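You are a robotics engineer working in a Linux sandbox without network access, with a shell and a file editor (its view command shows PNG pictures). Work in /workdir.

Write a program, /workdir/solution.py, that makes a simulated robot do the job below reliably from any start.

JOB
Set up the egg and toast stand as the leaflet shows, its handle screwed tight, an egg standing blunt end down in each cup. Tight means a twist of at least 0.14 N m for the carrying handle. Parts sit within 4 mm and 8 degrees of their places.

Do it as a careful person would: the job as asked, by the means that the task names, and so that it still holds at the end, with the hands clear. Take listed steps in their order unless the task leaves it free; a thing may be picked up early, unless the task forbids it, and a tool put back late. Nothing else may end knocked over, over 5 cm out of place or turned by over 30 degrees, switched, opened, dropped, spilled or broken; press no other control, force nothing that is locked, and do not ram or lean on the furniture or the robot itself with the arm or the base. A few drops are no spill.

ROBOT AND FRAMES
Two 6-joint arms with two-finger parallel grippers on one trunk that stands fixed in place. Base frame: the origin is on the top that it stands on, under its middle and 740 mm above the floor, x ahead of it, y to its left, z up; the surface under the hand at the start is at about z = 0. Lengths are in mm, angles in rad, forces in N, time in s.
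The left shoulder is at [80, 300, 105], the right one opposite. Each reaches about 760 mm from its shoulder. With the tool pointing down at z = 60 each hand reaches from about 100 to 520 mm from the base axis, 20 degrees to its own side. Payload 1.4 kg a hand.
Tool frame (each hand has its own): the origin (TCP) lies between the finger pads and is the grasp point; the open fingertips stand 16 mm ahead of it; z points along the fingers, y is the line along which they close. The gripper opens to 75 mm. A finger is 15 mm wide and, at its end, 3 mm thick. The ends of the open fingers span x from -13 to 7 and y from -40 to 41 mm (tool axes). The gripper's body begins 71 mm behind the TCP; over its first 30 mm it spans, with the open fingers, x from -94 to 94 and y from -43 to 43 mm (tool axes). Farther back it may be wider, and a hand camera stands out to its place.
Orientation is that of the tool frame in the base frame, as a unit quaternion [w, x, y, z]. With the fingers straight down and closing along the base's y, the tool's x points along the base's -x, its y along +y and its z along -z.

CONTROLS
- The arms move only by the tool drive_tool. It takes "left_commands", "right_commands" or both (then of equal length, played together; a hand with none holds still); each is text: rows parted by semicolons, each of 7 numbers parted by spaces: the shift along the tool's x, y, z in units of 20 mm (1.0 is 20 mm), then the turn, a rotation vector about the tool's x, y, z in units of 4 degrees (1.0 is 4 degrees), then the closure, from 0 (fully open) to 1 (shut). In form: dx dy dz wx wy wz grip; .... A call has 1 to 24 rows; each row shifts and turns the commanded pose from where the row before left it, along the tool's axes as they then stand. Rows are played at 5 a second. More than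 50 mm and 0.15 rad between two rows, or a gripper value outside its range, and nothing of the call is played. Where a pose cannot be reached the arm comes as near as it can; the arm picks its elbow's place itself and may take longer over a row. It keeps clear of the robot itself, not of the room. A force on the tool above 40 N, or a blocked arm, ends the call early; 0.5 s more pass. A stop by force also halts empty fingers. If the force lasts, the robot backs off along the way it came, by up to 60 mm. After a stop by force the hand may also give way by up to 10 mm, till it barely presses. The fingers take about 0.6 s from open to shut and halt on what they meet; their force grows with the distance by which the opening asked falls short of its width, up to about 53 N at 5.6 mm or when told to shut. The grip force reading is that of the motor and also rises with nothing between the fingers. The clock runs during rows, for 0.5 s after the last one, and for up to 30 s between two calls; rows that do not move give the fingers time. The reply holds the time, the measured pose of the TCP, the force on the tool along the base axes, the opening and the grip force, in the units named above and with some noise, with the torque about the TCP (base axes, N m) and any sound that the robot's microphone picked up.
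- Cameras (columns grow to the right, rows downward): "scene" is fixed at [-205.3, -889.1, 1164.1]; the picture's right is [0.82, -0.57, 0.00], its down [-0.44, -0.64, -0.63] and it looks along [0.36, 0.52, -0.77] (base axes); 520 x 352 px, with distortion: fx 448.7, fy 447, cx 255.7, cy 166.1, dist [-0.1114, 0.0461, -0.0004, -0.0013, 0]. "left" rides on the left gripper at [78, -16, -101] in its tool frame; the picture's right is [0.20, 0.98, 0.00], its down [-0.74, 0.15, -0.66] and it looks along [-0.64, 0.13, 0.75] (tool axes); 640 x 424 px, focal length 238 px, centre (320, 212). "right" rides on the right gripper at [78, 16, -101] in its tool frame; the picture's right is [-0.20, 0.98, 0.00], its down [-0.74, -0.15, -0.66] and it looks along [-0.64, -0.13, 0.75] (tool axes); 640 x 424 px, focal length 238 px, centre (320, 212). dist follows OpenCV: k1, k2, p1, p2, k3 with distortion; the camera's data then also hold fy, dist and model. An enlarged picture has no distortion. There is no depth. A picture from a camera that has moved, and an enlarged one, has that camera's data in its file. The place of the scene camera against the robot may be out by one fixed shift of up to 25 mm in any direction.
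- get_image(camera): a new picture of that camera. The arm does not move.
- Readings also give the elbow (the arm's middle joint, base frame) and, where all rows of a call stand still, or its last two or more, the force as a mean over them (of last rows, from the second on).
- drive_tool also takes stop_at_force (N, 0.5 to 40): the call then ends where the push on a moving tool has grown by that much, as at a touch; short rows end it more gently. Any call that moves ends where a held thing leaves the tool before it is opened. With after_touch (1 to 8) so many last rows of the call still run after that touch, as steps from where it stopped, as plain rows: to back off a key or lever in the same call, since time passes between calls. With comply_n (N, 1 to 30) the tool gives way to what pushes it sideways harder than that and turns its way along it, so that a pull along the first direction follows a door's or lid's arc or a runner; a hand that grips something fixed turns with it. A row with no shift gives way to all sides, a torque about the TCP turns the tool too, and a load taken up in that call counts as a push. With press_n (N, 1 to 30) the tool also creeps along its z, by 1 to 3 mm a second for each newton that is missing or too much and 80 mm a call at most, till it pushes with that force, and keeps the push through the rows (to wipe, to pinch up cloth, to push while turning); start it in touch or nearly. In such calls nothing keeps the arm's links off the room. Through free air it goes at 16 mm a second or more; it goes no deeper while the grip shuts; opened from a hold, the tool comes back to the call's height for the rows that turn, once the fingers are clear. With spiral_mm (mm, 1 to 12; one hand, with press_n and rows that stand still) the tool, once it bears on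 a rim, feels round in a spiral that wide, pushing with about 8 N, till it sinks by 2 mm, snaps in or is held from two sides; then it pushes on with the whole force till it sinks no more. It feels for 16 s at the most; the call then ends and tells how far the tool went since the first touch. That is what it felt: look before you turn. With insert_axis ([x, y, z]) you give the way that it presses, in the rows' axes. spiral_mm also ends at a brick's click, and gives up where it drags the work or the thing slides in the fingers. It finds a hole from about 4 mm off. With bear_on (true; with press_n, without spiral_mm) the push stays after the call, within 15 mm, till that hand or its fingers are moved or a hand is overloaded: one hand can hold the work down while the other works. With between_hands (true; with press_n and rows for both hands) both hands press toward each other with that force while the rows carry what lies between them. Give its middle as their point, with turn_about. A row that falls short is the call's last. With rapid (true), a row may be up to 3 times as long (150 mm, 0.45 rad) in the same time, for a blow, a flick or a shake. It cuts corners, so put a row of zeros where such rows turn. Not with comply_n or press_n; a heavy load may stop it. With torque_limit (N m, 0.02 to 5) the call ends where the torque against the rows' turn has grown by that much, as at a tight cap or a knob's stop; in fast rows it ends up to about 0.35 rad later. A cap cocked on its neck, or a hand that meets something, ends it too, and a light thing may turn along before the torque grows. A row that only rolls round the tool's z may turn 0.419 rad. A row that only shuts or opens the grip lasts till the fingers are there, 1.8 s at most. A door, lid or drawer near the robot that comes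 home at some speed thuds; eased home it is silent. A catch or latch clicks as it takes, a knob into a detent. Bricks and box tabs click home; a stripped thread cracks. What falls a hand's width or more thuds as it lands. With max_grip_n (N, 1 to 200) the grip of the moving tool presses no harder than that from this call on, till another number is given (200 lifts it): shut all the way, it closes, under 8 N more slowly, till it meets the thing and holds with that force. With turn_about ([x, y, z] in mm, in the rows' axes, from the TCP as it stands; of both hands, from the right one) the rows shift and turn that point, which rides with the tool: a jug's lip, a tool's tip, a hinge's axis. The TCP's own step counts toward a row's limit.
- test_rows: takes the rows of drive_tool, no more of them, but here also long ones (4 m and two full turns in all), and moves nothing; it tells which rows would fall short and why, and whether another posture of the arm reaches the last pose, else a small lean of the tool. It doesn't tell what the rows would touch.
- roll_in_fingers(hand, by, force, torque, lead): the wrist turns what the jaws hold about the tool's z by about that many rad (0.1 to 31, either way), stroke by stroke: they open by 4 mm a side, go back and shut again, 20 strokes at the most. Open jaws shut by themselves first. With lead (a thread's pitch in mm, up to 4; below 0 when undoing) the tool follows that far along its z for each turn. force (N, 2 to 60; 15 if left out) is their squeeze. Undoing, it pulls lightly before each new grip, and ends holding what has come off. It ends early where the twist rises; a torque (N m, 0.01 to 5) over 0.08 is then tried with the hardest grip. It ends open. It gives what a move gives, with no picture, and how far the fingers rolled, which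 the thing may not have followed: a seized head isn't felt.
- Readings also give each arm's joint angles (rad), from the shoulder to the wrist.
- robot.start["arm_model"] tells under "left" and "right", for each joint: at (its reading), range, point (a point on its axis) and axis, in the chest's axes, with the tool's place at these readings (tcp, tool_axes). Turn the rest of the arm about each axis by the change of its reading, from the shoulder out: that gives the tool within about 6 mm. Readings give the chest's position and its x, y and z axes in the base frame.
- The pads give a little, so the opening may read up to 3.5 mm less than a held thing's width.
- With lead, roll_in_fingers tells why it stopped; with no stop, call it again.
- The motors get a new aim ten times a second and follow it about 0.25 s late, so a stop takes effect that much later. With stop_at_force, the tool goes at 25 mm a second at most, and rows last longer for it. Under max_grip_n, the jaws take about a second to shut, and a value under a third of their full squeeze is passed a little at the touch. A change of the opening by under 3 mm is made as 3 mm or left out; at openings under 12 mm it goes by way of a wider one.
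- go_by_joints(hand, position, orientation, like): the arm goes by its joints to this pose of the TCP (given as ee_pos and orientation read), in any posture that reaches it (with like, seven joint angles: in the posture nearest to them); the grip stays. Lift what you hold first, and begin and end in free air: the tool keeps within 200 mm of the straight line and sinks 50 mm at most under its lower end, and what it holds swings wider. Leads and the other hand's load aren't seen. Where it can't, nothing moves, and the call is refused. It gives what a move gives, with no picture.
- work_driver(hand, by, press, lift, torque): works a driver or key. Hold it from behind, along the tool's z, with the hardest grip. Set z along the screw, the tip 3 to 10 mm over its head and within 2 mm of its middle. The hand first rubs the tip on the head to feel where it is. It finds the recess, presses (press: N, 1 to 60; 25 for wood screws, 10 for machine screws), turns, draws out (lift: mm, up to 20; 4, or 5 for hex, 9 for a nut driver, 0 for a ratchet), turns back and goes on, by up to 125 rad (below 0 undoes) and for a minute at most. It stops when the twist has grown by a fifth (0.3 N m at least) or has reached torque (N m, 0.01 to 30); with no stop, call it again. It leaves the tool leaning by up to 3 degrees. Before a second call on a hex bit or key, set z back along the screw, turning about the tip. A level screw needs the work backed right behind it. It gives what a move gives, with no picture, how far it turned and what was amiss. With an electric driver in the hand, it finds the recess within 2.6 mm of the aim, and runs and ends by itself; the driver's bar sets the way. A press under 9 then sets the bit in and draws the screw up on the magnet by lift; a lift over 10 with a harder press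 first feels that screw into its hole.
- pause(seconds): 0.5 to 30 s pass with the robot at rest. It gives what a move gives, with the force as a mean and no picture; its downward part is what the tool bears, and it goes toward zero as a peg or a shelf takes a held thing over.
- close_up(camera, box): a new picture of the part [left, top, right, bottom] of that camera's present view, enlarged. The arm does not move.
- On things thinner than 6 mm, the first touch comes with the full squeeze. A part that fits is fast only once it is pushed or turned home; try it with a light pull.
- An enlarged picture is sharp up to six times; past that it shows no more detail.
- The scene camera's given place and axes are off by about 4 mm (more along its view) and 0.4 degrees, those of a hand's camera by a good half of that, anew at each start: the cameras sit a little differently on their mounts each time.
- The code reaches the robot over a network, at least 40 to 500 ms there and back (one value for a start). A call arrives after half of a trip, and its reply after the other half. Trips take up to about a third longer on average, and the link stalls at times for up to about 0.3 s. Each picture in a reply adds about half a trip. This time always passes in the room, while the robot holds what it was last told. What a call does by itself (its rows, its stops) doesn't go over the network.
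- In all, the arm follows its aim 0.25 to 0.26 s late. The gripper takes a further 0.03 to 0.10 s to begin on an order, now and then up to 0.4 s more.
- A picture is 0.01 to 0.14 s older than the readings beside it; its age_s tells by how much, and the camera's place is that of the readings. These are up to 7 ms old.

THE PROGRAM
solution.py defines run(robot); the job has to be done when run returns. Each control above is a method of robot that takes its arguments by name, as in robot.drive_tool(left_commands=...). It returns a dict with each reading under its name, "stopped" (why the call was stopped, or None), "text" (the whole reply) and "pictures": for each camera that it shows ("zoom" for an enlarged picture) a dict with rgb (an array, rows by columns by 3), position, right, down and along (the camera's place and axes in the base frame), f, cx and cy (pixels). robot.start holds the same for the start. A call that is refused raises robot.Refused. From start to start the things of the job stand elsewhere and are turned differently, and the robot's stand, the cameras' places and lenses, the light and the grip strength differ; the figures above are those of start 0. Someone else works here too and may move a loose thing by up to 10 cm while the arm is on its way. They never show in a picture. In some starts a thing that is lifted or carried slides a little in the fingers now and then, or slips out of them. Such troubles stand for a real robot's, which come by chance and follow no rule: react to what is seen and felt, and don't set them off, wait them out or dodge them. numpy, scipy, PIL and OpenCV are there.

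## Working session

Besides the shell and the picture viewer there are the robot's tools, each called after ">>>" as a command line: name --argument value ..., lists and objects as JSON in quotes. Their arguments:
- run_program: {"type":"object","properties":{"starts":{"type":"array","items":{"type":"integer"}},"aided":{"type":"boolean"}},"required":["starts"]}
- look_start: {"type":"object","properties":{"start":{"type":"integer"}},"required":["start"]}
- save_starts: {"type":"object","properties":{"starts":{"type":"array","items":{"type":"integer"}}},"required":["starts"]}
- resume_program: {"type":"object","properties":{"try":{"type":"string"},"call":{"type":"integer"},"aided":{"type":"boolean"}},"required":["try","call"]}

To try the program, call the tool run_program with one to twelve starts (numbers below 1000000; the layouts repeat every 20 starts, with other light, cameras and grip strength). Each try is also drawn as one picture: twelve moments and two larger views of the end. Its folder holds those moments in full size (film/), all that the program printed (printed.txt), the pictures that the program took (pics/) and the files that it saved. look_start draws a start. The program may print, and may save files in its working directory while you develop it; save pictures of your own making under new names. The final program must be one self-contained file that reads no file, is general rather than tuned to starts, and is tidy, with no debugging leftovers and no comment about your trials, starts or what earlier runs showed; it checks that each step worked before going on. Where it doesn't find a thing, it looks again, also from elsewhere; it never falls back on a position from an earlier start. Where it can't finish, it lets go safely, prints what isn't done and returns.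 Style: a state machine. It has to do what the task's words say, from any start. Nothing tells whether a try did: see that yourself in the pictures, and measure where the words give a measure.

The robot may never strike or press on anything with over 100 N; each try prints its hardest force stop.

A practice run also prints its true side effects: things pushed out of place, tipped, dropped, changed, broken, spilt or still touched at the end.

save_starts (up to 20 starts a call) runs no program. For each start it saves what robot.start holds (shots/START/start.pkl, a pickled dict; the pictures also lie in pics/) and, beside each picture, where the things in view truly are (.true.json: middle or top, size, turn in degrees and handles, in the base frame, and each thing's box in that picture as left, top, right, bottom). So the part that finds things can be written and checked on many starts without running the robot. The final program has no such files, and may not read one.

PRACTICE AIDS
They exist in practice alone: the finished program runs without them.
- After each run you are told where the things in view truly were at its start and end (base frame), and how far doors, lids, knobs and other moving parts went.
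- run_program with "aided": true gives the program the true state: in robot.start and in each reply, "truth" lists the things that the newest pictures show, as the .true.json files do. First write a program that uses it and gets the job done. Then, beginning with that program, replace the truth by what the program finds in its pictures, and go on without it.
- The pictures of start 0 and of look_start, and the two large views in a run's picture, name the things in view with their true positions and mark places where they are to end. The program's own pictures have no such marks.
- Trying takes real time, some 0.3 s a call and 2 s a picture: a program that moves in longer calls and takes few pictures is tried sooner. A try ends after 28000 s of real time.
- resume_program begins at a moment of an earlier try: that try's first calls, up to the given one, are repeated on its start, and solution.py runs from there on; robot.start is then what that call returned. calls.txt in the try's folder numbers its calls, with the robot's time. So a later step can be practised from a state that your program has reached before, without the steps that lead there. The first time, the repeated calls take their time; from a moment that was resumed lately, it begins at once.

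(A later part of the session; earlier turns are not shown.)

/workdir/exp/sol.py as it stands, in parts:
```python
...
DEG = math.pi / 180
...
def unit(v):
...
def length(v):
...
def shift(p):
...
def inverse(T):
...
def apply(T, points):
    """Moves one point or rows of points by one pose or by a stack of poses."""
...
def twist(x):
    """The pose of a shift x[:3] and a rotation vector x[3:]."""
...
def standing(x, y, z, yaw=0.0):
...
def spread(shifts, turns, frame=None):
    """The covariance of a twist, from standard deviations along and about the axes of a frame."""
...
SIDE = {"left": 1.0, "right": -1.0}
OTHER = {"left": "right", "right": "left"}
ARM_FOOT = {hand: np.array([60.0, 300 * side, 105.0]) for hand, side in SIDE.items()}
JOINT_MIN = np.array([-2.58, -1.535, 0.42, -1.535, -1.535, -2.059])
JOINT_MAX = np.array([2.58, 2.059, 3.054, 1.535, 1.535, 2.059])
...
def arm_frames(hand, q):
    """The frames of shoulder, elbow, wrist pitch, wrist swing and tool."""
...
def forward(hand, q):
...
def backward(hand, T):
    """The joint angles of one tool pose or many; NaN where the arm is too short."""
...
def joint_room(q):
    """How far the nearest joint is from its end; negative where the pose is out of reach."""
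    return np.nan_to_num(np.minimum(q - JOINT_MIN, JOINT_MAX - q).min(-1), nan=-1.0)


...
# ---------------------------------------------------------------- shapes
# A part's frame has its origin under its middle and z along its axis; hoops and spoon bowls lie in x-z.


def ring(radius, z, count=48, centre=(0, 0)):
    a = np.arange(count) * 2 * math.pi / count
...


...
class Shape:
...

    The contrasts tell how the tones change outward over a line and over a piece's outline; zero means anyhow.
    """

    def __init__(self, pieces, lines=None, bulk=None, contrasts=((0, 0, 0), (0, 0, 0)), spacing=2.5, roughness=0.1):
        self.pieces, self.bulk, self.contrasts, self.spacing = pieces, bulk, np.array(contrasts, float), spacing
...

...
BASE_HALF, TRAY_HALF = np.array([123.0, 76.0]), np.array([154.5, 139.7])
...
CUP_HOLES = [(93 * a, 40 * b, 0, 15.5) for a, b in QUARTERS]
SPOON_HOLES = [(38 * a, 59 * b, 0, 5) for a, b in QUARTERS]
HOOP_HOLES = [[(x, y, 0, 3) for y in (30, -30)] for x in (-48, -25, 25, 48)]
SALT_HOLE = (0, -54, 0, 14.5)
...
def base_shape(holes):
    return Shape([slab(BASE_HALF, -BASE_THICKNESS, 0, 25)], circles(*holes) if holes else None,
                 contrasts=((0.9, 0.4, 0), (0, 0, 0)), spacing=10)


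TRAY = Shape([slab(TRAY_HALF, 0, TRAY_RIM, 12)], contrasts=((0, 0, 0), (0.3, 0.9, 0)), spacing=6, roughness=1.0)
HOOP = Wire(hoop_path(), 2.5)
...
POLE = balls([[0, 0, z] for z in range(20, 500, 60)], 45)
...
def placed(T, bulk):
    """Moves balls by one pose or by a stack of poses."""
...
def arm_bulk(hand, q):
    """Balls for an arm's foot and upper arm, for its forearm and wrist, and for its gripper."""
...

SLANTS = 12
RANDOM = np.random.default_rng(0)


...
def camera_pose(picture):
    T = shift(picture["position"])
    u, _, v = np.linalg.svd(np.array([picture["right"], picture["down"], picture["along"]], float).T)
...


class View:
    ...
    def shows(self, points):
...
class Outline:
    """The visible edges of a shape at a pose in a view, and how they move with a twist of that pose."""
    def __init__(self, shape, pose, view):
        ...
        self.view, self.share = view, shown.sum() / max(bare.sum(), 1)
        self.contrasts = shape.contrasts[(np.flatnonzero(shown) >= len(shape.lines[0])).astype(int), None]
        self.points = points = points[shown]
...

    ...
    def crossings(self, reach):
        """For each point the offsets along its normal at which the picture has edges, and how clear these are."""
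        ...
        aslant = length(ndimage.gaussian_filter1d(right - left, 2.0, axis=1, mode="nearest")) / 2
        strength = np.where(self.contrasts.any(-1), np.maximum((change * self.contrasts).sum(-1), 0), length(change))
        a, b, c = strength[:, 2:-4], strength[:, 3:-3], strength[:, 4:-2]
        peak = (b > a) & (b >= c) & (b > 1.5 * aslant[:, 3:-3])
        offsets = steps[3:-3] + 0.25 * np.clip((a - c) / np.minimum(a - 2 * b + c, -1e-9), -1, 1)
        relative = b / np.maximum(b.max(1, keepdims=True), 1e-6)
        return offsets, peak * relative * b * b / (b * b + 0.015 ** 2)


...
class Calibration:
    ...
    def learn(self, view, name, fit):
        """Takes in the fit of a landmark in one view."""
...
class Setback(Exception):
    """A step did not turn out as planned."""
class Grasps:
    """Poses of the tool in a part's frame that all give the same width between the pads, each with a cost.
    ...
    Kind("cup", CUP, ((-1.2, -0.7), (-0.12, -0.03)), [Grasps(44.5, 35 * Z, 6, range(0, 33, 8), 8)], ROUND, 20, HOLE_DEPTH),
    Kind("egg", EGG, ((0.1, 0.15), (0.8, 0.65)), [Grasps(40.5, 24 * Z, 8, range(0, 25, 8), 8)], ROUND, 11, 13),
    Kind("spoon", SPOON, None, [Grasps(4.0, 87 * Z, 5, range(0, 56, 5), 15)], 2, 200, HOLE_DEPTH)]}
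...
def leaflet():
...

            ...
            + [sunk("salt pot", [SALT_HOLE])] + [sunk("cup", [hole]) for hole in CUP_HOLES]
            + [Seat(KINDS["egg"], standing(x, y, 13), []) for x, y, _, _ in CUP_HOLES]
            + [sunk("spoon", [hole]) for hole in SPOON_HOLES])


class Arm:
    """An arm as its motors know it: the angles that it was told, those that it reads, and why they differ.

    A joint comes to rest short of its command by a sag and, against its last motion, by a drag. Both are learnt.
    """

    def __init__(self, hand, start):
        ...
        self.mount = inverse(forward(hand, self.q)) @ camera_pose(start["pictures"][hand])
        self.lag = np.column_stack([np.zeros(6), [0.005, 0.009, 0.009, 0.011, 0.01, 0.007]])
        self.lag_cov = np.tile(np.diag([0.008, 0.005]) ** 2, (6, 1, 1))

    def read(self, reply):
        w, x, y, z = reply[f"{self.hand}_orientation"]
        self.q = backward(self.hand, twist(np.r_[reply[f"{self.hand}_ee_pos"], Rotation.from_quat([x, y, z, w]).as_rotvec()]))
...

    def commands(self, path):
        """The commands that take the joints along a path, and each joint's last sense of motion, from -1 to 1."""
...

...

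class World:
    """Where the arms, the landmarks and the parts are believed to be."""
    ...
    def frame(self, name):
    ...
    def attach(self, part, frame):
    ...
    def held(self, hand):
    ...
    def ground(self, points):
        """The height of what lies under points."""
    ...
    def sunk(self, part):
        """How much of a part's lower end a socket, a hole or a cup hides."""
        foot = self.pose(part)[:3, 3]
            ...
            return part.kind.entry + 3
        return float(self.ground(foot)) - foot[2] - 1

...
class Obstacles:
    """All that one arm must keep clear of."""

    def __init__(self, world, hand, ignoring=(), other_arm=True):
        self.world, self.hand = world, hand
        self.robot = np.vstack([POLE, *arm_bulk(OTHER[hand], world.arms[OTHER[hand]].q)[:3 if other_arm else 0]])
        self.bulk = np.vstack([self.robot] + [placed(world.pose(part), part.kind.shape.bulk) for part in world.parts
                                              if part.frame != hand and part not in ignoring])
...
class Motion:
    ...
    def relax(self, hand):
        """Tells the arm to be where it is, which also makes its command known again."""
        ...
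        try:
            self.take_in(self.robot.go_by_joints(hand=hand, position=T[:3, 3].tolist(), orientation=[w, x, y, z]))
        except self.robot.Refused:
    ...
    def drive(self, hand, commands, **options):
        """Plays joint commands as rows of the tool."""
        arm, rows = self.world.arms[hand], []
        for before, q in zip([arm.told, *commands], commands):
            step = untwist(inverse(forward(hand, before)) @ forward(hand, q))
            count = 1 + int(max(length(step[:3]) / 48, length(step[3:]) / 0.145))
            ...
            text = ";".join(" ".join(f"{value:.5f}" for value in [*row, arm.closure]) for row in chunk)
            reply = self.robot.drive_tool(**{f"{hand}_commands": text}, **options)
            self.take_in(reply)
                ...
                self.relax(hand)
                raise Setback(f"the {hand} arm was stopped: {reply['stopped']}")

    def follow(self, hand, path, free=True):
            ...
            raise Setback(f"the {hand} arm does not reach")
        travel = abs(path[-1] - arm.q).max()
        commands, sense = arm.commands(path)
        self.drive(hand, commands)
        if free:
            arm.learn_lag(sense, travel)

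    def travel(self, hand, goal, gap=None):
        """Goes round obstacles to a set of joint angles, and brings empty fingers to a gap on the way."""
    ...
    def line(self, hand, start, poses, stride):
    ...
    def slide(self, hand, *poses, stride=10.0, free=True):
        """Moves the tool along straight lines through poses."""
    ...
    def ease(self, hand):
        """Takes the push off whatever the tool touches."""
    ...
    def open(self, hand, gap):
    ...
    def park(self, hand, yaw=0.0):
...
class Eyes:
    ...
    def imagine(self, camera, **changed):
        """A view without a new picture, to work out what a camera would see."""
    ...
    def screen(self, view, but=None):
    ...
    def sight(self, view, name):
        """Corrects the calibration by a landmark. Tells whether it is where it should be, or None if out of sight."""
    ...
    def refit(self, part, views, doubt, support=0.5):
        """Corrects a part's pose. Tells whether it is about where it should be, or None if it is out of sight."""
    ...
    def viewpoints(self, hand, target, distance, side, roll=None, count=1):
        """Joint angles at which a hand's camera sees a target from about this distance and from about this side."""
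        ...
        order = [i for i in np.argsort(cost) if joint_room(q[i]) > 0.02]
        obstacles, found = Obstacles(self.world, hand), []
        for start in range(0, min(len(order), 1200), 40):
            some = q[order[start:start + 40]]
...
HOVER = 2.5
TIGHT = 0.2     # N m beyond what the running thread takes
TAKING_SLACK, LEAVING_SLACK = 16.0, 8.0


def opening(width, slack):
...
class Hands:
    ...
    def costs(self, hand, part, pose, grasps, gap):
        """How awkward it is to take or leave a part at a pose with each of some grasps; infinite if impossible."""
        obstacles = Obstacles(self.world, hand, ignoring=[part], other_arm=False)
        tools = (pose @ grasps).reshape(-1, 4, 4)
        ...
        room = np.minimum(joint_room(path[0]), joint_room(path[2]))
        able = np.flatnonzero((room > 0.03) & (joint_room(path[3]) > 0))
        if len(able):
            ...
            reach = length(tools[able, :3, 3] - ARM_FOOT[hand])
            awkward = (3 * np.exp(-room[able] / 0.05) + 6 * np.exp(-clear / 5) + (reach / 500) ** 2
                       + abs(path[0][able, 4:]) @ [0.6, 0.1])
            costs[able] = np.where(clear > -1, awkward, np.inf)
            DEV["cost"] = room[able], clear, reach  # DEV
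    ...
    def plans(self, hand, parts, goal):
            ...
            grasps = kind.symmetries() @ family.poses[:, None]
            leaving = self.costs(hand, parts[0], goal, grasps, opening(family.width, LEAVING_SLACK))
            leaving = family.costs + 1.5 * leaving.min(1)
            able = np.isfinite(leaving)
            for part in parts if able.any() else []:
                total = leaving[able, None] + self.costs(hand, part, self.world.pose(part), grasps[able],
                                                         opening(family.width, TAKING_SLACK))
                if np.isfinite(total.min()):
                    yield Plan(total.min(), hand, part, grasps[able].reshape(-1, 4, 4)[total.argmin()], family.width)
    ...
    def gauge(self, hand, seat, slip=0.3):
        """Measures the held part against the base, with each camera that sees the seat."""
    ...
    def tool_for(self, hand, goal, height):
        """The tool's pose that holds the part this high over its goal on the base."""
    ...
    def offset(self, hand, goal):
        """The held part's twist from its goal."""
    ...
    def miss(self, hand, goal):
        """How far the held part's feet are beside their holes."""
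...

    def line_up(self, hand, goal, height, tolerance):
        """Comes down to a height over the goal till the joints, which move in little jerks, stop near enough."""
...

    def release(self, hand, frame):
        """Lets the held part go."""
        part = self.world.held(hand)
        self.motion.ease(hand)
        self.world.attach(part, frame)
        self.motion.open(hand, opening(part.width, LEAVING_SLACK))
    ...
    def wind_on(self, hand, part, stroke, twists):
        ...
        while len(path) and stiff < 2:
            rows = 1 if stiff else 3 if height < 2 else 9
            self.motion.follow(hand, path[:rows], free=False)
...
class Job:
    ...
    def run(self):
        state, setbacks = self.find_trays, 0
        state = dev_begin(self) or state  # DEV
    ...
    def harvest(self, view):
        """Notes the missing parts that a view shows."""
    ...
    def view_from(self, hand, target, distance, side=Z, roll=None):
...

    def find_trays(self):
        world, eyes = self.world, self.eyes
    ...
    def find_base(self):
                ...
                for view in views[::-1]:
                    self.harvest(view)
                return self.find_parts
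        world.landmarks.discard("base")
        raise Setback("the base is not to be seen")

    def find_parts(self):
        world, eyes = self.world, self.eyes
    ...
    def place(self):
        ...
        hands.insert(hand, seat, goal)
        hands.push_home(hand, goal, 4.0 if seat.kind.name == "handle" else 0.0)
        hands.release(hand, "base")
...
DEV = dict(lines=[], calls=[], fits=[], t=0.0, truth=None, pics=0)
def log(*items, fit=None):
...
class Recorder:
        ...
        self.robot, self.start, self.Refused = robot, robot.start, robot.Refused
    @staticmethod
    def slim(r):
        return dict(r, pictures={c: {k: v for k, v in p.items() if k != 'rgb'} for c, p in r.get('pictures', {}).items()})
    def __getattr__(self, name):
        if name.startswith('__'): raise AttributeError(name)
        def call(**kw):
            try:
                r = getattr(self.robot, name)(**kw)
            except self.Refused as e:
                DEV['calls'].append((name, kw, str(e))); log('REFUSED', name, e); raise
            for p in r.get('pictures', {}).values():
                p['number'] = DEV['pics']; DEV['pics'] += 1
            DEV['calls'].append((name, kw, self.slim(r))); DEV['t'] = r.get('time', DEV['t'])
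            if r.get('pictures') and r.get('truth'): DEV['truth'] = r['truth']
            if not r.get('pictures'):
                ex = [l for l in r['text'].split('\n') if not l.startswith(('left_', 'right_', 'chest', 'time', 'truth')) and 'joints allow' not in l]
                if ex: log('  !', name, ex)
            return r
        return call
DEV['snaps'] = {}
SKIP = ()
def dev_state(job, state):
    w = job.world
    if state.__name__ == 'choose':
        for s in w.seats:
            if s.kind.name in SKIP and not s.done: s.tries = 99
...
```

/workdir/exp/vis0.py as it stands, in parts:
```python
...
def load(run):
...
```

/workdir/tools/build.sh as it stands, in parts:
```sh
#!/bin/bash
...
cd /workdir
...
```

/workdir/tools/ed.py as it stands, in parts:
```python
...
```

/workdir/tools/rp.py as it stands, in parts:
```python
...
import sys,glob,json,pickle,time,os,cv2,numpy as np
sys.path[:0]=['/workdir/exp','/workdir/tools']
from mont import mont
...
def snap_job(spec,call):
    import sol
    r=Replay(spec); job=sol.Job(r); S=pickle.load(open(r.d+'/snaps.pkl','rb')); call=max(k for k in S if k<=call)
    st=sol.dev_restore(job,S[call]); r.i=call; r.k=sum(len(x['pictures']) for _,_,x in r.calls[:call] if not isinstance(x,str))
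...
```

```bash
cd /workdir && cat > /tmp/a.py <<'EOF'
import sys; sys.path[:0]=['/workdir/tools','/workdir/exp']
from rp import *
from sol import *
np.set_printoptions(precision=0)
def trace(spec,hand,c0,c1,show):
    r=Replay(spec); snaps=pickle.load(open(r.d+'/snaps.pkl','rb')); c0=max(k for k in snaps if k<=c0)
    T=forward(hand,snaps[c0]['arms'][hand]['told']); q0=None
    print('lag',(1000*snaps[c0]['arms'][hand]['lag'].T).round().tolist())
    for i,(n,k,rep) in enumerate(r.calls[c0:c1]):
        if n!='drive_tool' or hand+'_commands' not in k: continue
        out=[]
        for row in k[hand+'_commands'].split(';'):
            T=T@twist(np.array(row.split()[:6],float)*np.repeat([20,4*DEG],3)); out.append(backward(hand,T))
        a=Arm.__new__(Arm); a.hand=hand; a.read(rep)
        if c0+i+1>=show:
            q0=a.q if q0 is None else q0
            print(c0+i+1,len(out),'told',1000*(out[-1]-q0),'q',1000*(a.q-q0),'told-q',1000*(out[-1]-a.q),'p',np.round(rep[hand+'_ee_pos'],1).tolist())
trace('16:5','left',161,170,162)
trace('16:5','left',207,221,208)
EOF
python3 /tmp/a.py; grep -E "lined" runs/016_start5/log.txt | awk '$1>160 && $1<170 || $1>208 && $1<221' | cut -c1-150
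```

```text
lag [[-0.0, -2.0, 1.0, -5.0, 4.0, -1.0], [4.0, 11.0, 6.0, 5.0, 8.0, 7.0]]
162 18 told [ -6.  17. -14. -15. -15.  -8.] q [0. 0. 0. 0. 0. 0.] told-q [ -6.  17. -14. -15. -15.  -8.] p [374.2, -177.6, 90.6]
164 4 told [ -8.  -6.  54. -76.  17. -27.] q [ -4.  -1.  52. -69.   9. -16.] told-q [ -3.  -5.   2.  -8.   9. -11.] p [371.9, -182.3, 80.3]
165 6 told [ -0.  -6.  55. -74.  19. -27.] q [  1.  -0.  54. -70.  13. -18.] told-q [-1. -5.  0. -3.  6. -8.] p [373.7, -180.8, 79.2]
166 6 told [ -9.  -6.  54. -71.  -2. -19.] q [ -6.  -3.  50. -66.   4. -19.] told-q [-3. -3.  4. -5. -6.  0.] p [371.5, -182.4, 81.7]
167 6 told [ -2.  -6.  55. -70.  18. -15.] q [ -3.  -2.  60. -76.   8. -18.] told-q [ 1. -4. -6.  6.  9.  3.] p [372.2, -181.7, 78.4]
169 3 told [   3.  -34.  116. -136.   29.  -21.] q [  -2.  -12.  110. -129.    7.  -19.] told-q [  5. -22.   7.  -7.  21.  -2.] p [372.7, -181.0, 72.2]
170 2 told [   2.  -26.  149. -177.   29.  -16.] q [  -0.  -11.  128. -155.   10.  -19.] told-q [  3. -15.  21. -22.  19.   3.] p [373.5, -181.4, 67.9]
lag [[-1.0, 3.0, -3.0, -1.0, -0.0, -2.0], [3.0, 10.0, 6.0, 7.0, 10.0, 8.0]]
208 13 told [ -2.  -0.   9. -22. -12.  -5.] q [0. 0. 0. 0. 0. 0.] told-q [ -2.  -0.   9. -22. -12.  -5.] p [360.2, -159.1, 98.5]
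210 5 told [ 10.   9.  68. -93.  22.  11.] q [  5.   1.  70. -89.  12.   4.] told-q [ 5.  8. -2. -4. 10.  7.] p [362.5, -161.2, 82.7]
211 5 told [ 12.  10.  63. -86.  12.   6.] q [  7.  -0.  68. -85.  11.   5.] told-q [ 5. 10. -5. -1.  1.  1.] p [363.5, -160.2, 83.6]
212 5 told [  9.  10.  61. -82.  18.   2.] q [  7.   0.  63. -81.  12.   3.] told-q [ 2.  9. -3. -1.  5. -1.] p [363.4, -160.6, 84.5]
213 4 told [  9.  10.  60. -80.   9.  11.] q [  6.   1.  58. -71.  11.   5.] told-q [ 3.  9.  1. -9. -1.  6.] p [363.0, -159.7, 85.0]
215 4 told [ 17.   7.  68. -88.  27.  -4.] q [ 10.   2.  68. -82.  15.  -0.] told-q [ 7.  5. -0. -6. 12. -4.] p [363.8, -159.1, 82.1]
216 5 told [ 17.   7.  68. -88.  28.  10.] q [ 12.   1.  71. -86.  19.   6.] told-q [ 5.  6. -3. -2.  9.  4.] p [364.7, -158.9, 82.1]
218 5 told [  12.   -5.   97. -120.    4.  -15.] q [ 10.  -1.  80. -99.  10.  -4.] told-q [  2.  -4.  17. -21.  -6. -11.] p [365.0, -159.5, 81.1]
220 3 told [  11.  -18.  137. -165.   22.   -0.] q [   9.  -11.  133. -156.   12.   -5.] told-q [  2.  -7.   4. -10.  10.   4.] p [363.8, -159.7, 74.1]
221 4 told [  13.    8.  169. -206.    8.   -9.] q [  11.   -7.  158. -186.   12.   -6.] told-q [  2.  15.  11. -20.  -4.  -3.] p [364.6, -159.1, 66.1]
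164 272s   lined [-0.3 -0.8 13.1] [5.3 -2.1 -2.0]
165 274s   lined [1.7 -0.1 12.1] [6.2 2.7 2.4]
166 275s   lined [-0.6 -0.8 14.6] [5.1 -3.9 1.4]
167 277s   lined [0.2 -0.3 11.3] [5.4 -1.0 0.6]
210 337s   lined [-1.2 -1.1 15.9] [-3.3 -0.4 -2.1]
211 339s   lined [0.2 -0.6 16.9] [-2.67 -1.38 0.04]
212 341s   lined [-0.2 -1.0 17.8] [-3.1 0.6 0.6]
213 342s   lined [-0.1 0.3 18.4] [2.39 -0.97 -0.68]
215 344s   lined [-0.8 0.4 15.6] [6.0 1.2 2.4]
216 345s   lined [0.3 0.1 15.6] [2.74 0.40 -2.77]
218 347s   lined [0.1 0.2 14.5] [14.5 0.5 1.5]
```

```bash
cd /workdir && cat > tools/lagdata.py <<'EOF'
import sys; sys.path[:0]=['/workdir/tools','/workdir/exp']
from rp import *
from sol import *
import re
def moves(spec):
    r=Replay(spec); L=open(r.d+'/log.txt').read().split('\n'); tag={}; state={}
    for l in L:
        p=l.split()
        if len(p)>2 and p[0].isdigit():
            if p[2] in('lined','tap','home'): tag[int(p[0])]=p[2]
            if p[2]=='gripped': tag[int(p[0])]=tag[int(p[0])+1]='grip'
            if p[2]=='==': state[int(p[0])]=p[3]
    A={h:Arm(h,r.start) for h in SIDE}; T={h:forward(h,A[h].q) for h in SIDE}; out=[]; st=None
    for i,(n,k,rep) in enumerate(r.calls):
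        st=state.get(i,st)
        if isinstance(rep,str) or n not in('drive_tool','go_by_joints'): continue
        q0={h:A[h].q for h in SIDE}
        for h in SIDE: A[h].read(rep)
        if n=='go_by_joints':
            w,x,y,z=k['orientation']; T[k['hand']]=twist(np.r_[k['position'],Rotation.from_quat([x,y,z,w]).as_rotvec()]); continue
        h='left' if 'left_commands' in k else 'right'; C=[backward(h,T[h])]
        for row in k[h+'_commands'].split(';'):
            T[h]=T[h]@twist(np.array(row.split()[:6],float)*np.repeat([20,4*DEG],3)); C.append(backward(h,T[h]))
        out.append(dict(call=i+1,hand=h,C=np.array(C),q0=q0[h],q=A[h].q,tag=tag.get(i+1,'screw' if st=='screw' else ''),ok=not rep['stopped'] and 'out of reach' not in rep['text']))
    return out
def loads(h,q):
    F=arm_frames(h,q); pts=[(F[1],0.9),(F[2],0.9),(F[3],0.4),(F[4]@shift([-30,0,-100]),0.7)]; out=[0]
    for j,(f,ax,k) in enumerate(((F[0],1,0),(F[1],1,1),(F[2],1,2),(F[3],0,3),(F[3],2,3))):
        out.append(sum(m*9.81e-3*np.cross(P[:3,3]-f[:3,3],-Z)@f[:3,ax] for P,m in pts[k:]))
    return np.array(out)
EOF
cat > /tmp/a.py <<'EOF'
import sys; sys.path[:0]=['/workdir/tools']
from lagdata import *
specs=[('16:5','right'),('16:5','left'),('16:3','right'),('16:0','right'),('15:2','right')]
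W,H=260,200; im=np.full((H*len(specs),W*6,3),255,np.uint8)
for r,(spec,hand) in enumerate(specs):
    M=[m for m in moves(spec) if m['hand']==hand and m['ok'] and m['tag'] in('','lined')]
    for j in range(6):
        rng=[(0,1),(-3,12),(0,8),(-0.5,2),(-0.7,0.7),(-0.1,0.1)][j]
        cv2.rectangle(im,(j*W,r*H),(j*W+W,r*H+H),(0,0,0)); 
        for v in (-20,-10,0,10,20): cv2.line(im,(j*W,r*H+H//2-v*4),(j*W+W,r*H+H//2-v*4),(200,200,200))
        for m in M:
            c=m['C'][:,j]; d=np.diff(c); d=d[abs(d)>1e-4]
            if not len(d): continue
            s=np.sign(d[-1]); k=len(d)
            while k and np.sign(d[k-1])==s: k-=1
            if abs(d[k:].sum())<0.05: continue
            x=loads(hand,m['q'])[j] if j else length(forward(hand,m['q'])[:2,3]-ARM_FOOT[hand][:2])/620
            cv2.circle(im,(int(j*W+W*np.clip((x-rng[0])/(rng[1]-rng[0]),0,1)),int(r*H+H/2-4000*np.clip(c[-1]-m['q'][j],-.025,.025))),2,(0,0,255) if s>0 else (255,0,0),-1 if m['tag']=='' else 1)
cv2.imwrite('/workdir/v/a.png',im)
EOF
python3 /tmp/a.py
```

```text
(no output)
```

View /workdir/v/a.png

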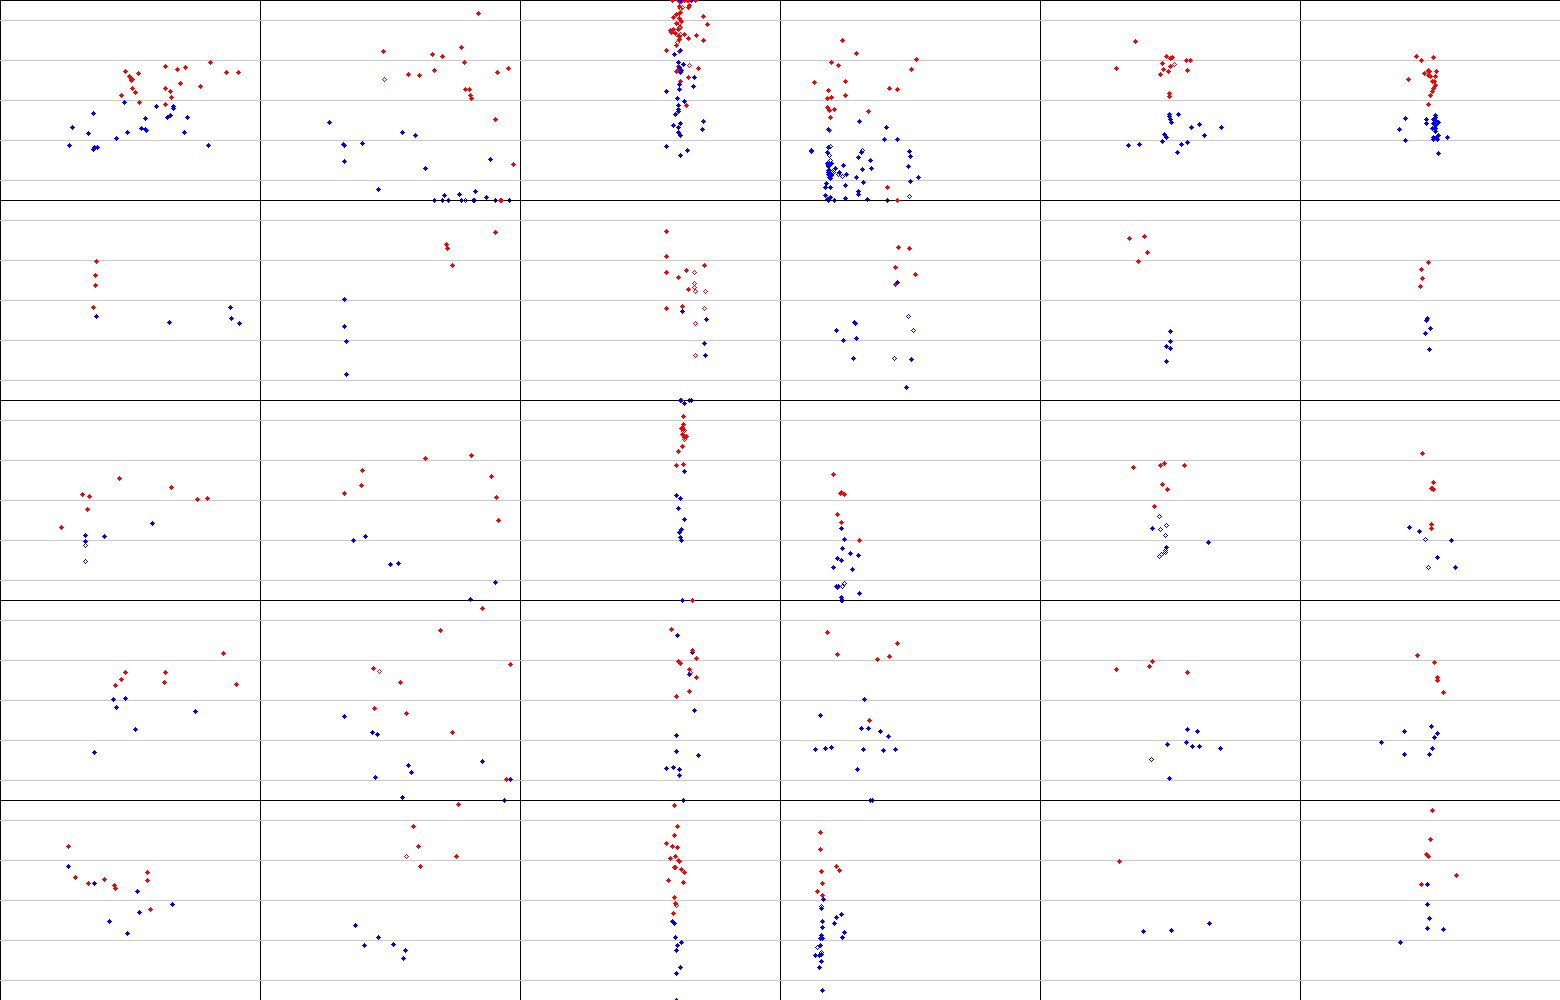

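```bash
cd /workdir && python3 - <<'EOF'
import sys; sys.path[:0]=['/workdir/tools']
from ed import sub
# --- kinematics
sub(1,'JOINT_MIN = np.array([-2.58, -1.535, 0.42,','JOINT_MIN = np.array([-2.58, -1.535, 0.36,')
sub(1,'''    """How far the nearest joint is from its end; negative where the pose is out of reach."""
    return np.nan_to_num(np.minimum(q - JOINT_MIN, JOINT_MAX - q).min(-1), nan=-1.0)''',
'''    """How far the nearest joint is from its end, negative if out of reach; a nearly straight elbow counts little."""
    return np.nan_to_num(np.minimum((q - JOINT_MIN) * [1, 1, 0.3, 1, 1, 1], JOINT_MAX - q).min(-1), nan=-1.0)''')
# --- contrasts
sub(2,'''    The contrasts tell how the tones change outward over a line and over a piece's outline; zero means anyhow.
    """

    def __init__(self, pieces, lines=None, bulk=None, contrasts=((0, 0, 0), (0, 0, 0)), spacing''','''    The contrasts tell how the tones may change outward over a line and over a piece's outline.
    """

    def __init__(self, pieces, lines=None, bulk=None, contrasts=(ANYHOW, ANYHOW), spacing''')
sub(2,'''def ring(radius''','''ANYHOW, ONTO_WOOD, OFF_GREEN = [(0, 0, 0)] * 2, [(0.9, 0.4, 0), (0, 0.6, 0.2)], [(0.3, 0.9, 0)] * 2


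def ring(radius''')
sub(2,'''spoon bowls lie in x-z.


ANYHOW''','''spoon bowls lie in x-z.

ANYHOW''')
sub(2,'contrasts=((0.9, 0.4, 0), (0, 0, 0))','contrasts=(ONTO_WOOD, ANYHOW)')
sub(2,'contrasts=((0, 0, 0), (0.3, 0.9, 0))','contrasts=(ANYHOW, OFF_GREEN)')
sub(3,'.astype(int), None]','.astype(int)]')
sub(3,'''        strength = np.where(self.contrasts.any(-1), np.maximum((change * self.contrasts).sum(-1), 0), length(change))
''','''        expected = (self.contrasts @ change.transpose(0, 2, 1)).max(1, initial=0)
        strength = np.where(self.contrasts[:, :1].any(-1), expected, length(change))
''')
# --- lag model
sub(5,'standing(x, y, 13)','standing(x, y, 12)')
sub(5,'ROUND, 11, 13)','ROUND, 11, 14)')
sub(5,'[Grasps(40.5, 24 * Z,','[Grasps(40.5, 25 * Z,')
sub(5,'''    A joint comes to rest short of its command by a sag and, against its last motion, by a drag. Both are learnt.
''','''    A joint comes to rest short of its command by a sag and, against its last motion, by a drag. Both are learnt.
    The shoulder's drag grows as the arm leans out.
''')
sub(5,'[0.005, 0.009, 0.009, 0.011, 0.01, 0.007]','[0.005, 0.011, 0.009, 0.009, 0.009, 0.007]')
sub(5,'np.diag([0.008, 0.005]) ** 2','np.diag([0.005, 0.003]) ** 2')
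s=open('src/5_world.py').read()
a=s.index('    def commands(self, path):'); b=s.index('class World:')
s=s[:a]+'''    @staticmethod
    def burden(q):
        return np.array([1, 1 + 0.9 * math.sin(q[1]), 1, 1, 1, 1])

    def commands(self, path):
        """The commands that take the joints along a path, and each joint's last sense of motion, from -1 to 1."""
        sense, commands = np.zeros(6), []
        for before, q in zip([self.q, *path], path):
            sense = np.clip(sense + (q - before) / 0.0015, -1, 1)
            commands.append(q + self.lag[:, 0] + sense * self.burden(q) * self.lag[:, 1])
        return commands, sense

    def learn_lag(self, sense, travel):
        """Takes in where a move has ended. A joint that has not followed shows only the least that its drag can be."""
        self.lag_cov += np.diag([0.003, 0.001]) ** 2 * min(1.0, 0.03 + abs(travel).max())
        for j in np.flatnonzero(abs(sense) == 1):
            h, cov = np.array([1, sense[j] * self.burden(self.q)[j]]), self.lag_cov[j]
            surprise = np.clip(self.told[j] - self.q[j] - h @ self.lag[j], -0.015, 0.015)
            if sense[j] * surprise > 0 or abs(travel[j]) > 0.002:
                gain = cov @ h / (h @ cov @ h + 0.003 ** 2)
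                self.lag[j] += gain * surprise
                self.lag_cov[j] = cov - np.outer(gain, h @ cov)


'''+s[b:]
open('src/5_world.py','w').write(s)
sub(5,'''        """How much of a part's lower end a socket, a hole or a cup hides."""''','''        """How much of a part's lower end is hidden in a socket, a hole or a cup, or hangs too near a hole's rim."""''')
sub(5,'return float(self.ground(foot)) - foot[2] - 1','return float(self.ground(foot)) - foot[2] + (7 if part.frame in SIDE else -1)')
sub(6,'''        arm, rows = self.world.arms[hand], []
''','''        arm, rows = self.world.arms[hand], []
        commands = np.clip(commands, JOINT_MIN + 0.002, JOINT_MAX - 0.002)
''')
sub(6,'''        travel = abs(path[-1] - arm.q).max()
        commands, sense = arm.commands(path)
        self.drive(hand, commands)
        if free:
            arm.learn_lag(sense, travel)''','''        before, (commands, sense) = arm.q, arm.commands(path)
        self.drive(hand, commands)
        if free:
            arm.learn_lag(sense, arm.q - before)''')
sub(6,'''{reply['stopped']}")''','''{reply['stopped'] or 'out of reach'}")''')
# --- viewpoints and the observer
sub(7,'''        obstacles, found = Obstacles(self.world, hand), []
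''','''        obstacles, found = Obstacles(self.world, hand, other_arm=(0, 70)), []
''')
sub(5,'''    """All that one arm must keep clear of."""

    def __init__(self, world, hand, ignoring=(), other_arm=True):
        self.world, self.hand = world, hand
        self.robot = np.vstack([POLE, *arm_bulk(OTHER[hand], world.arms[OTHER[hand]].q)[:3 if other_arm else 0]])
''','''    """All that one arm must keep clear of; the other arm counts at each of some heights over its present place."""

    def __init__(self, world, hand, ignoring=(), other_arm=(0,)):
        self.world, self.hand = world, hand
        other = np.vstack(arm_bulk(OTHER[hand], world.arms[OTHER[hand]].q))
        self.robot = np.vstack([POLE] + [placed(shift(height * Z), other) for height in other_arm])
''')
s=open('src/7_eyes.py').read().rstrip('\n')+'''

    def vantage(self, hand, part):
        """Joint angles at which a hand's camera adds the most to what is known of a part's pose, or None."""
        pose, shape, rated = self.world.pose(part), part.kind.shape, []
        for side in ring(1, 0.8, 10):
            for q in self.viewpoints(hand, apply(pose, shape.middle / 2), 230, side, count=2):
                view = self.imagine(hand, **{hand: q})
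                self.screen(view, but=part)
                outline = Outline(shape, pose, view)
                if outline.share > 0.3 and view.shows(pose[None, :3, 3]).all():
                    cov = inverse(inverse(part.doubt) + outline.slope.T @ outline.slope)
                    rated.append((np.trace(cov[:3, :3]) / outline.share, q))
        return min(rated, key=lambda item: item[0], default=(0, None))[1]


'''
open('src/7_eyes.py','w').write(s)
# --- hands
sub(8,'TIGHT = 0.2  ','TIGHT = 0.27 ')
sub(8,'TAKING_SLACK, LEAVING_SLACK = 16.0, 8.0','TAKING_SLACK, LEAVING_SLACK = 16.0, 8.0\nTOO_AWKWARD = 8.0')
sub(8,'other_arm=False','other_arm=()')
sub(8,'able = np.flatnonzero((room > 0.03) & (joint_room(path[3]) > 0))','able = np.flatnonzero((room > 0) & (joint_room(path[3]) > -0.02))')
sub(8,'3 * np.exp(-room[able] / 0.05)','9 * np.exp(-room[able] / 0.035)')
sub(8,'np.where(clear > -1,','np.where(clear > -3,')
sub(8,'''            leaving = self.costs(hand, parts[0], goal, grasps, opening(family.width, LEAVING_SLACK))
            leaving = family.costs + 1.5 * leaving.min(1)
            able = np.isfinite(leaving)
            for part in parts if able.any() else []:
                total = leaving[able, None] + self.costs(hand, part, self.world.pose(part), grasps[able],
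                                                         opening(family.width, TAKING_SLACK))
''','''            leaving = self.costs(hand, parts[0], goal, grasps, opening(family.width, LEAVING_SLACK)).min(1)
            able = leaving < TOO_AWKWARD
            for part in parts if able.any() else []:
                taking = self.costs(hand, part, self.world.pose(part), grasps[able], opening(family.width, TAKING_SLACK))
                total = np.where(taking < TOO_AWKWARD, taking + (family.costs + 1.5 * leaving)[able, None], np.inf)
''')
s=open('src/8_hands.py').read()
a=s.index('    def line_up('); b=s.index('    def release(')
s=s[:a]+'''    def watch(self, hand, seat):
        """Has the other hand look on."""
        q = self.eyes.vantage(OTHER[hand], self.world.held(hand))
        log("watch", q)  # DEV
        if q is not None:
            self.motion.travel(OTHER[hand], q)
            self.gauge(hand, seat, 1.0)

    def line_up(self, hand, goal, height):
        """Comes down to a height over the goal till the joints, which move in little jerks, stop near enough."""
        for attempt in range(6):
            if self.offset(hand, goal)[2] < height + 3:
                self.motion.slide(hand, self.tool_for(hand, goal, height + 5), stride=4)
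            self.motion.slide(hand, self.tool_for(hand, goal, height), stride=2.5)
            log("  lined", self.offset(hand, goal)[:3], 1000 * self.offset(hand, goal)[3:])  # DEV
            if self.miss(hand, goal) < 0.7 + 0.1 * attempt:
                return

    def insert(self, hand, seat, goal):
        """Lowers the held part into the mouth of its seat, anew where it meets the rim."""
        entry = seat.kind.entry
        for attempt in range(7):
            if attempt == (0 if seat.kind.name == "hoop" else 3):
                self.watch(hand, seat)
            self.line_up(hand, goal, entry + HOVER)
            self.gauge(hand, seat)
            log("hover", self.offset(hand, goal)[:3], 1000 * self.offset(hand, goal)[3:])  # DEV
            if self.miss(hand, goal) > 1.1 + 0.1 * attempt:
                continue
            self.motion.slide(hand, self.tool_for(hand, goal, entry - 7), stride=2, free=False)
            log("tap", self.offset(hand, goal)[:3], 1000 * self.offset(hand, goal)[3:], self.world.arms[hand].force)  # DEV
            if self.offset(hand, goal)[2] < entry - 3:
                return
            self.motion.slide(hand, self.tool_for(hand, goal, entry + HOVER + 6), stride=4, free=False)
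        raise Setback(f"the {seat.kind.name} does not go in")

    def push_home(self, hand, seat, goal, rest):
        """Slides the held part down its seat, and sees that it has come to the height at which it should rest."""
        for attempt in range(3):
            self.motion.slide(hand, self.tool_for(hand, goal, rest - 1.5 - 2 * attempt), stride=3, free=False)
            log("home", self.offset(hand, goal)[:3], 1000 * self.offset(hand, goal)[3:], self.world.arms[hand].force)  # DEV
            if not rest + 1.5 < self.offset(hand, goal)[2] < rest + 8:
                break
        self.motion.ease(hand)
        self.gauge(hand, seat, 1.0)
        log("rests", self.offset(hand, goal)[:3], 1000 * self.offset(hand, goal)[3:])  # DEV
        if self.offset(hand, goal)[2] > (2 * rest + seat.kind.entry) / 3 + 0.5 or self.miss(hand, goal) > 4:
            raise Setback(f"the {seat.kind.name} does not go home")

'''+s[b:]
open('src/8_hands.py','w').write(s)
sub(8,'''        self.motion.ease(hand)
        self.world.attach(part, frame)''','''        self.world.attach(part, frame)''')
sub(8,'rows = 1 if stiff else 3 if height < 2 else 9','rows = 1 if stiff else 2 if height < 0.9 else 4 if height < 1.8 else 13')
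sub(9,'hands.push_home(hand, goal, 4.0','hands.push_home(hand, seat, goal, 4.0')
sub(9,'state, setbacks = self.find_trays, 0','state, setbacks = self.wake, 0')
sub(9,'''    def find_trays(self):''','''    def wake(self):
        for hand in SIDE:
            self.motion.relax(hand)
        return self.find_trays

    def find_trays(self):''')
sub(9,'''                    self.harvest(view)
                return self.find_parts
''','''                    self.harvest(view)
                return self.tune_left_arm
''')
sub(9,'''    def find_parts(self):''','''    def tune_left_arm(self):
        self.motion.park("right")
        for roll in (-1.2, 0.3):
            self.view_from("left", self.world.frame("base")[:3, 3], 280, Z + 0.7 * Y, roll)
        self.motion.park("left")
        return self.find_parts

    def find_parts(self):''')
EOF
tools/build.sh && cat > /tmp/a.py <<'EOF'
import sys; sys.path[:0]=['/workdir/tools','/workdir/exp']
from rp import *
from sol import *
np.set_printoptions(precision=2)
job,st=snap_job('16:3',139); w=job.world; v=view_at(job,141); job.eyes.sight(v,'base'); p=w.held('right')
job.eyes.refit(p,[v],p.doubt); print('\n'.join(DEV['lines']))
t=time.time(); q=job.eyes.vantage('left',p); print(q,time.time()-t); print(job.eyes.imagine('left',left=q).pose[:3,3]-w.pose(p)[:3,3])
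for spec,c0,c1,h in (('16:5',161,163,'left'),('16:5',186,188,'right')):
    job,st=snap_job(spec,c0); w=job.world; v=view_at(job,c1); p=w.held(h); job.eyes.refit(p,[v],p.doubt)
    t=time.time(); q=job.eyes.vantage(OTHER[h],p); print(q,time.time()-t); print(job.eyes.imagine(OTHER[h],**{OTHER[h]:q}).pose[:3,3]-w.pose(p)[:3,3],v.pose[:3,3]-w.pose(p)[:3,3])
EOF
python3 /tmp/a.py; python3 tools/planhoops.py 0 2 8 13 18 19 5
```

```text
0 0s sight base right [0.22 -0.96 -0.61] [-2.1 0.8 -4.9] 0.66 263 #0
0 0s refit hoop right [0.57 0.34 -0.46] [5.5 -26.6 -5.5] [0.85] [92] sd [0.38 0.08 0.69] #1
[-0.83  1.    0.85  0.92  1.29  1.97] 2.3774678707122803
[179.74 143.74  19.07]
[-0.78 -0.17  2.47  1.12 -1.08  0.96] 3.0286049842834473
[-129.46 -165.73  219.99] [-63.84 109.7   73.14]
[-0.65  0.57  1.21  0.75  0.81  1.66] 2.459991455078125
[103.19 251.86 116.02] [-135.26  -41.64  112.81]
0 [ 367 -199] -5 Rw32*:4(15,24,530>56,15,282) R8:5(22,14,295>34,8,338) Rw44:5(19,31,564>57,15,302) L52:11(57,7,380>8,7,611) Rw48:6(15,31,599>46,9,281)
2 [ 298 -197] 16 Rw32*:3(29,24,482>49,15,215) R8:4(27,14,220>27,8,290) Rw44:4(32,31,518>36,15,237) L32:6(55,20,294>15,9,541) Rw44:5(25,31,556>32,9,215)
8 [ 356 -228] -9 Rw36*:4(16,27,537>59,15,263) R8:5(23,14,276>35,8,320) Rw44:5(16,31,569>52,15,283) Rw48*:6(11,30,602>42,9,263) R0:5(28,5,261>22,9,349) L44:8(52,9,388>16,7,572)
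13 [ 332 -233] -14 R24*:4(16,26,485>44,13,237) R8:5(23,14,257>19,8,317) Rw40:4(26,30,521>54,13,261) R48:8(13,9,553>46,7,321) Rw44:6(13,31,593>46,9,241)
18 [ 313 -188] -12 Rw32*:4(25,24,501>58,15,243) R8:5(21,14,261>18,8,315) Rw40:4(25,30,537>59,13,260) L48:8(56,9,376>13,7,577) L28:6(43,37,379>15,9,510)
19 [ 339 -179] -71 Lw40:5(42,30,348>30,13,530) Rw40:5(29,30,502>17,13,307) Lw44:6(43,31,362>37,9,507) R36:6(11,15,528>57,8,291)
5 [ 389 -189] -66 Rw32:9(11,24,537>9,4,354) Lw44:5(34,31,396>27,15,564) R48:8(15,9,565>58,7,349) Lw44:6(35,31,409>31,9,542)
```

```bash
cd /workdir && cat > /tmp/a.py <<'EOF'
import sys; sys.path[:0]=['/workdir/tools','/workdir/exp']
from rp import *
from sol import *
np.set_printoptions(precision=2)
job,st=snap_job('16:3',139); w=job.world; v=view_at(job,141); job.eyes.sight(v,'base')
o=Outline(w.shape('base'),w.frame('base'),v); off,cl=o.crossings(4); k=cl.argmax(1); i=np.arange(len(k)); print(v.focal)
for h in CUP_HOLES+SPOON_HOLES+sum(HOOP_HOLES,[])+[SALT_HOLE]:
    m=length(o.points[:,:2]-h[:2])<h[3]+0.1
    if m.sum()>5: print(h,m.sum(),np.percentile(off[i,k][m],[10,50,90]),np.median(cl[i,k][m]).round(2))
m=abs(o.points[:,:2]/BASE_HALF).max(1)>0.92; print(off[i,k][m])
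EOF
python3 /tmp/a.py; for s in 0 1 3 5; do grep -h "sight base" runs/016_start$s/log.txt | awk '{print $5, $(NF-2)}' | sort | awk '{a[$1]=a[$1]" "$2; n[$1]++} END{for(k in a){split(a[k],v," "); print k, n[k], v[1], v[2], v[3], v[int(n[k]/4)+1], v[int(n[k]/2)+1]}}'; done
```

```text
[464. 464.]
(-93, 40, 0, 15.5) 32 [-1.04 -0.18  1.4 ] 1.0
(-93, -40, 0, 15.5) 32 [-1.04 -0.33  0.17] 1.0
(38, -59, 0, 5) 14 [-2.13 -1.18 -0.22] 1.0
(-38, -59, 0, 5) 18 [-2.07 -1.34 -0.56] 1.0
(-48, 30, 0, 3) 15 [-1.98 -1.3  -0.4 ] 1.0
(-48, -30, 0, 3) 15 [-2.46 -1.7  -0.78] 1.0
(-25, 30, 0, 3) 15 [-2.09 -1.31 -0.09] 1.0
(-25, -30, 0, 3) 15 [-2.35 -1.6  -0.57] 1.0
(25, 30, 0, 3) 15 [-2.87 -1.03  0.83] 1.0
(25, -30, 0, 3) 15 [-2.46 -1.46 -0.34] 1.0
(48, 30, 0, 3) 15 [-3.67 -1.16  1.3 ] 1.0
(48, -30, 0, 3) 15 [-3.2  -1.33  0.17] 1.0
(0, -54, 0, 14.5) 20 [-0.7  -0.13  0.34] 1.0
[ 0.29  0.33  0.48  0.81  0.94  0.97  1.    1.08  1.    1.03  0.92  0.64  0.5   0.35  0.31  0.   -0.62 -0.06  0.04  0.7   0.57  0.86  0.8   0.78  0.72  0.52]
scene 12 0.90 0.91 0.91 0.92 0.95
right 27 0.80 0.85 0.85 0.87 0.94
scene 9 0.85 0.85 0.91 0.91 0.93
right 25 0.73 0.77 0.78 0.93 0.95
scene 8 0.88 0.88 0.89 0.89 0.93
right 74 0.60 0.60 0.60 0.65 0.67
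left 14 0.38 0.53 0.56 0.73 0.94
scene 40 0.68 0.76 0.81 0.93 0.96
right 77 0.66 0.68 0.76 0.88 0.92
```

```bash
cd /workdir && python3 - <<'EOF'
import sys; sys.path[:0]=['/workdir/tools']
from ed import sub
sub(3,'''        a, b, c = strength[:, 2:-4], strength[:, 3:-3], strength[:, 4:-2]
        peak = (b > a) & (b >= c) & (b > 1.5 * aslant[:, 3:-3])
        offsets = steps[3:-3] + 0.25 * np.clip((a - c) / np.minimum(a - 2 * b + c, -1e-9), -1, 1)
        relative = b / np.maximum(b.max(1, keepdims=True), 1e-6)
        return offsets, peak * relative * b * b / (b * b + 0.015 ** 2)
''','''        light = strength * np.exp(GAMMA * (ndimage.gaussian_filter1d(middle[..., 0], 1.4, axis=1, mode="nearest") - 5))
        a, b, c = light[:, 2:-4], light[:, 3:-3], light[:, 4:-2]
        offsets = steps[3:-3] + 0.25 * np.clip((a - c) / np.minimum(a - 2 * b + c, -1e-9), -1, 1)
        strength = strength[:, 3:-3]
        peak = (b > a) & (b >= c) & (strength > 1.5 * aslant[:, 3:-3])
        relative = strength / np.maximum(strength.max(1, keepdims=True), 1e-6)
        return offsets, peak * relative * strength ** 2 / (strength ** 2 + 0.015 ** 2)
''')
sub(3,'SLANTS = 12\n','SLANTS = 12\nGAMMA = 1.5     # a blurred edge lies where the light changes fastest, not its logarithm\n')
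sub(7,'if outline.share > 0.3 and view.shows(pose[None, :3, 3]).all():','if outline.share > 0.3 and view.shows(pose[None, :3, 3])[0] and unit((view.pose - pose)[:3, 3])[2] > 0.35:')
EOF
tools/build.sh; cat > /tmp/a.py <<'EOF'
import sys; sys.path[:0]=['/workdir/tools','/workdir/exp']
from rp import *
from sol import *
import sol
np.set_printoptions(precision=2)
for spec,c0,c1 in (('16:3',139,141),('16:5',161,163),('16:5',186,188),('16:0',198,199),('16:0',198,200),('16:1',166,167),('15:2',141,142)):
  out=[]
  for g in (0,1,1.7,2.4):
    sol.GAMMA=g
    job,st=snap_job(spec,c0); w=job.world; v=view_at(job,c1); job.eyes.sight(v,'base'); s=DEV['lines'][-1].split()[-3]
    o=Outline(w.shape('base'),w.frame('base'),v); off,cl=o.crossings(4); k=cl.argmax(1); i=np.arange(len(k))
    m=np.any([length(o.points[:,:2]-h[:2])<h[3]+0.1 for h in SPOON_HOLES+sum(HOOP_HOLES,[])],0)
    p=job.plan.part; job.eyes.refit(p,[v],spread(1.5,0.02)); l=DEV['lines'][-1]
    out.append('%s %s %s'%(s,np.percentile(off[i,k][m],[15,50,85]).round(1),l.split('] [')[2]))
  print(spec,v.camera,' | '.join(out))
EOF
python3 /tmp/a.py; grep -h "sight base left" runs/016_start5/log.txt | awk '$(NF-2)<0.7'
```

```text
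16:3 right 0.66 [-2.3 -1.4 -0.3] 0.86 | 0.97 [-0.8 -0.6 -0.2] 0.99 | 0.97 [-0.4 -0.2  0. ] 0.99 | 0.97 [-0.2  0.   0.3] 0.99
16:5 left 0.88 [-1.  -0.5 -0.2] 0.82 | 0.97 [-0.3 -0.2 -0.1] 0.88 | 0.96 [-0.1  0.   0.2] 0.87 | 0.97 [0.  0.2 0.4] 0.87
16:5 right 0.97 [-0.4 -0.3 -0.1] 0.74 | 0.97 [-0.1 -0.   0.1] 0.76 | 0.97 [0.  0.2 0.3] 0.81 | 0.95 [0.1 0.3 0.4] 0.77
16:0 right 1.00 [-0.6 -0.4 -0.2] 0.96 | 1.00 [-0.2 -0.   0.1] 0.93 | 1.00 [0.  0.1 0.4] 0.92 | 1.00 [0.1 0.3 0.6] 0.90
16:0 scene 0.93 [-0.5 -0.1  0.3] 0.74 | 0.93 [-0.1  0.2  0.6] 0.80 | 0.96 [0.  0.4 0.7] 0.87 | 0.96 [0.1 0.5 0.9] 0.89
156 258s sight base left [1.2 0.1 -17.5] [61.1 10.3 -17.8] 0.56 128 #67
158 261s sight base left [0.6 3.2 3.7] [4.9 -9.9 4.4] 0.38 147 #71
204 328s sight base left [-0.38 -1.22 -0.70] [-1.90 2.50 -0.35] 0.53 97 #93Traceback (most recent call last):
  File "/tmp/a.py", line 10, in <module>
    job,st=snap_job(spec,c0); w=job.world; v=view_at(job,c1); job.eyes.sight(v,'base'); s=DEV['lines'][-1].split()[-3]
                                             ~~~~~~~^^^^^^^^
  File "/workdir/tools/rp.py", line 40, in view_at
    return job.eyes.develop(k['camera'],list(rep['pictures'].values())[0])
                            ~^^^^^^^^^^
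KeyError: 'camera'
```

```bash
cd /workdir && python3 - <<'EOF'
import sys; sys.path[:0]=['/workdir/tools']
from ed import sub
sub(3,'GAMMA = 1.5','GAMMA = 1.3')
sub(7,'''        if fit.support >= 0.6:
            self.calibration.learn(view, name, fit)
        return fit.support >= 0.6''','''        if fit.support >= 0.66:
            self.calibration.learn(view, name, fit)
        return fit.support >= 0.66''')
EOF
tools/build.sh
```

```text
(no output)
```

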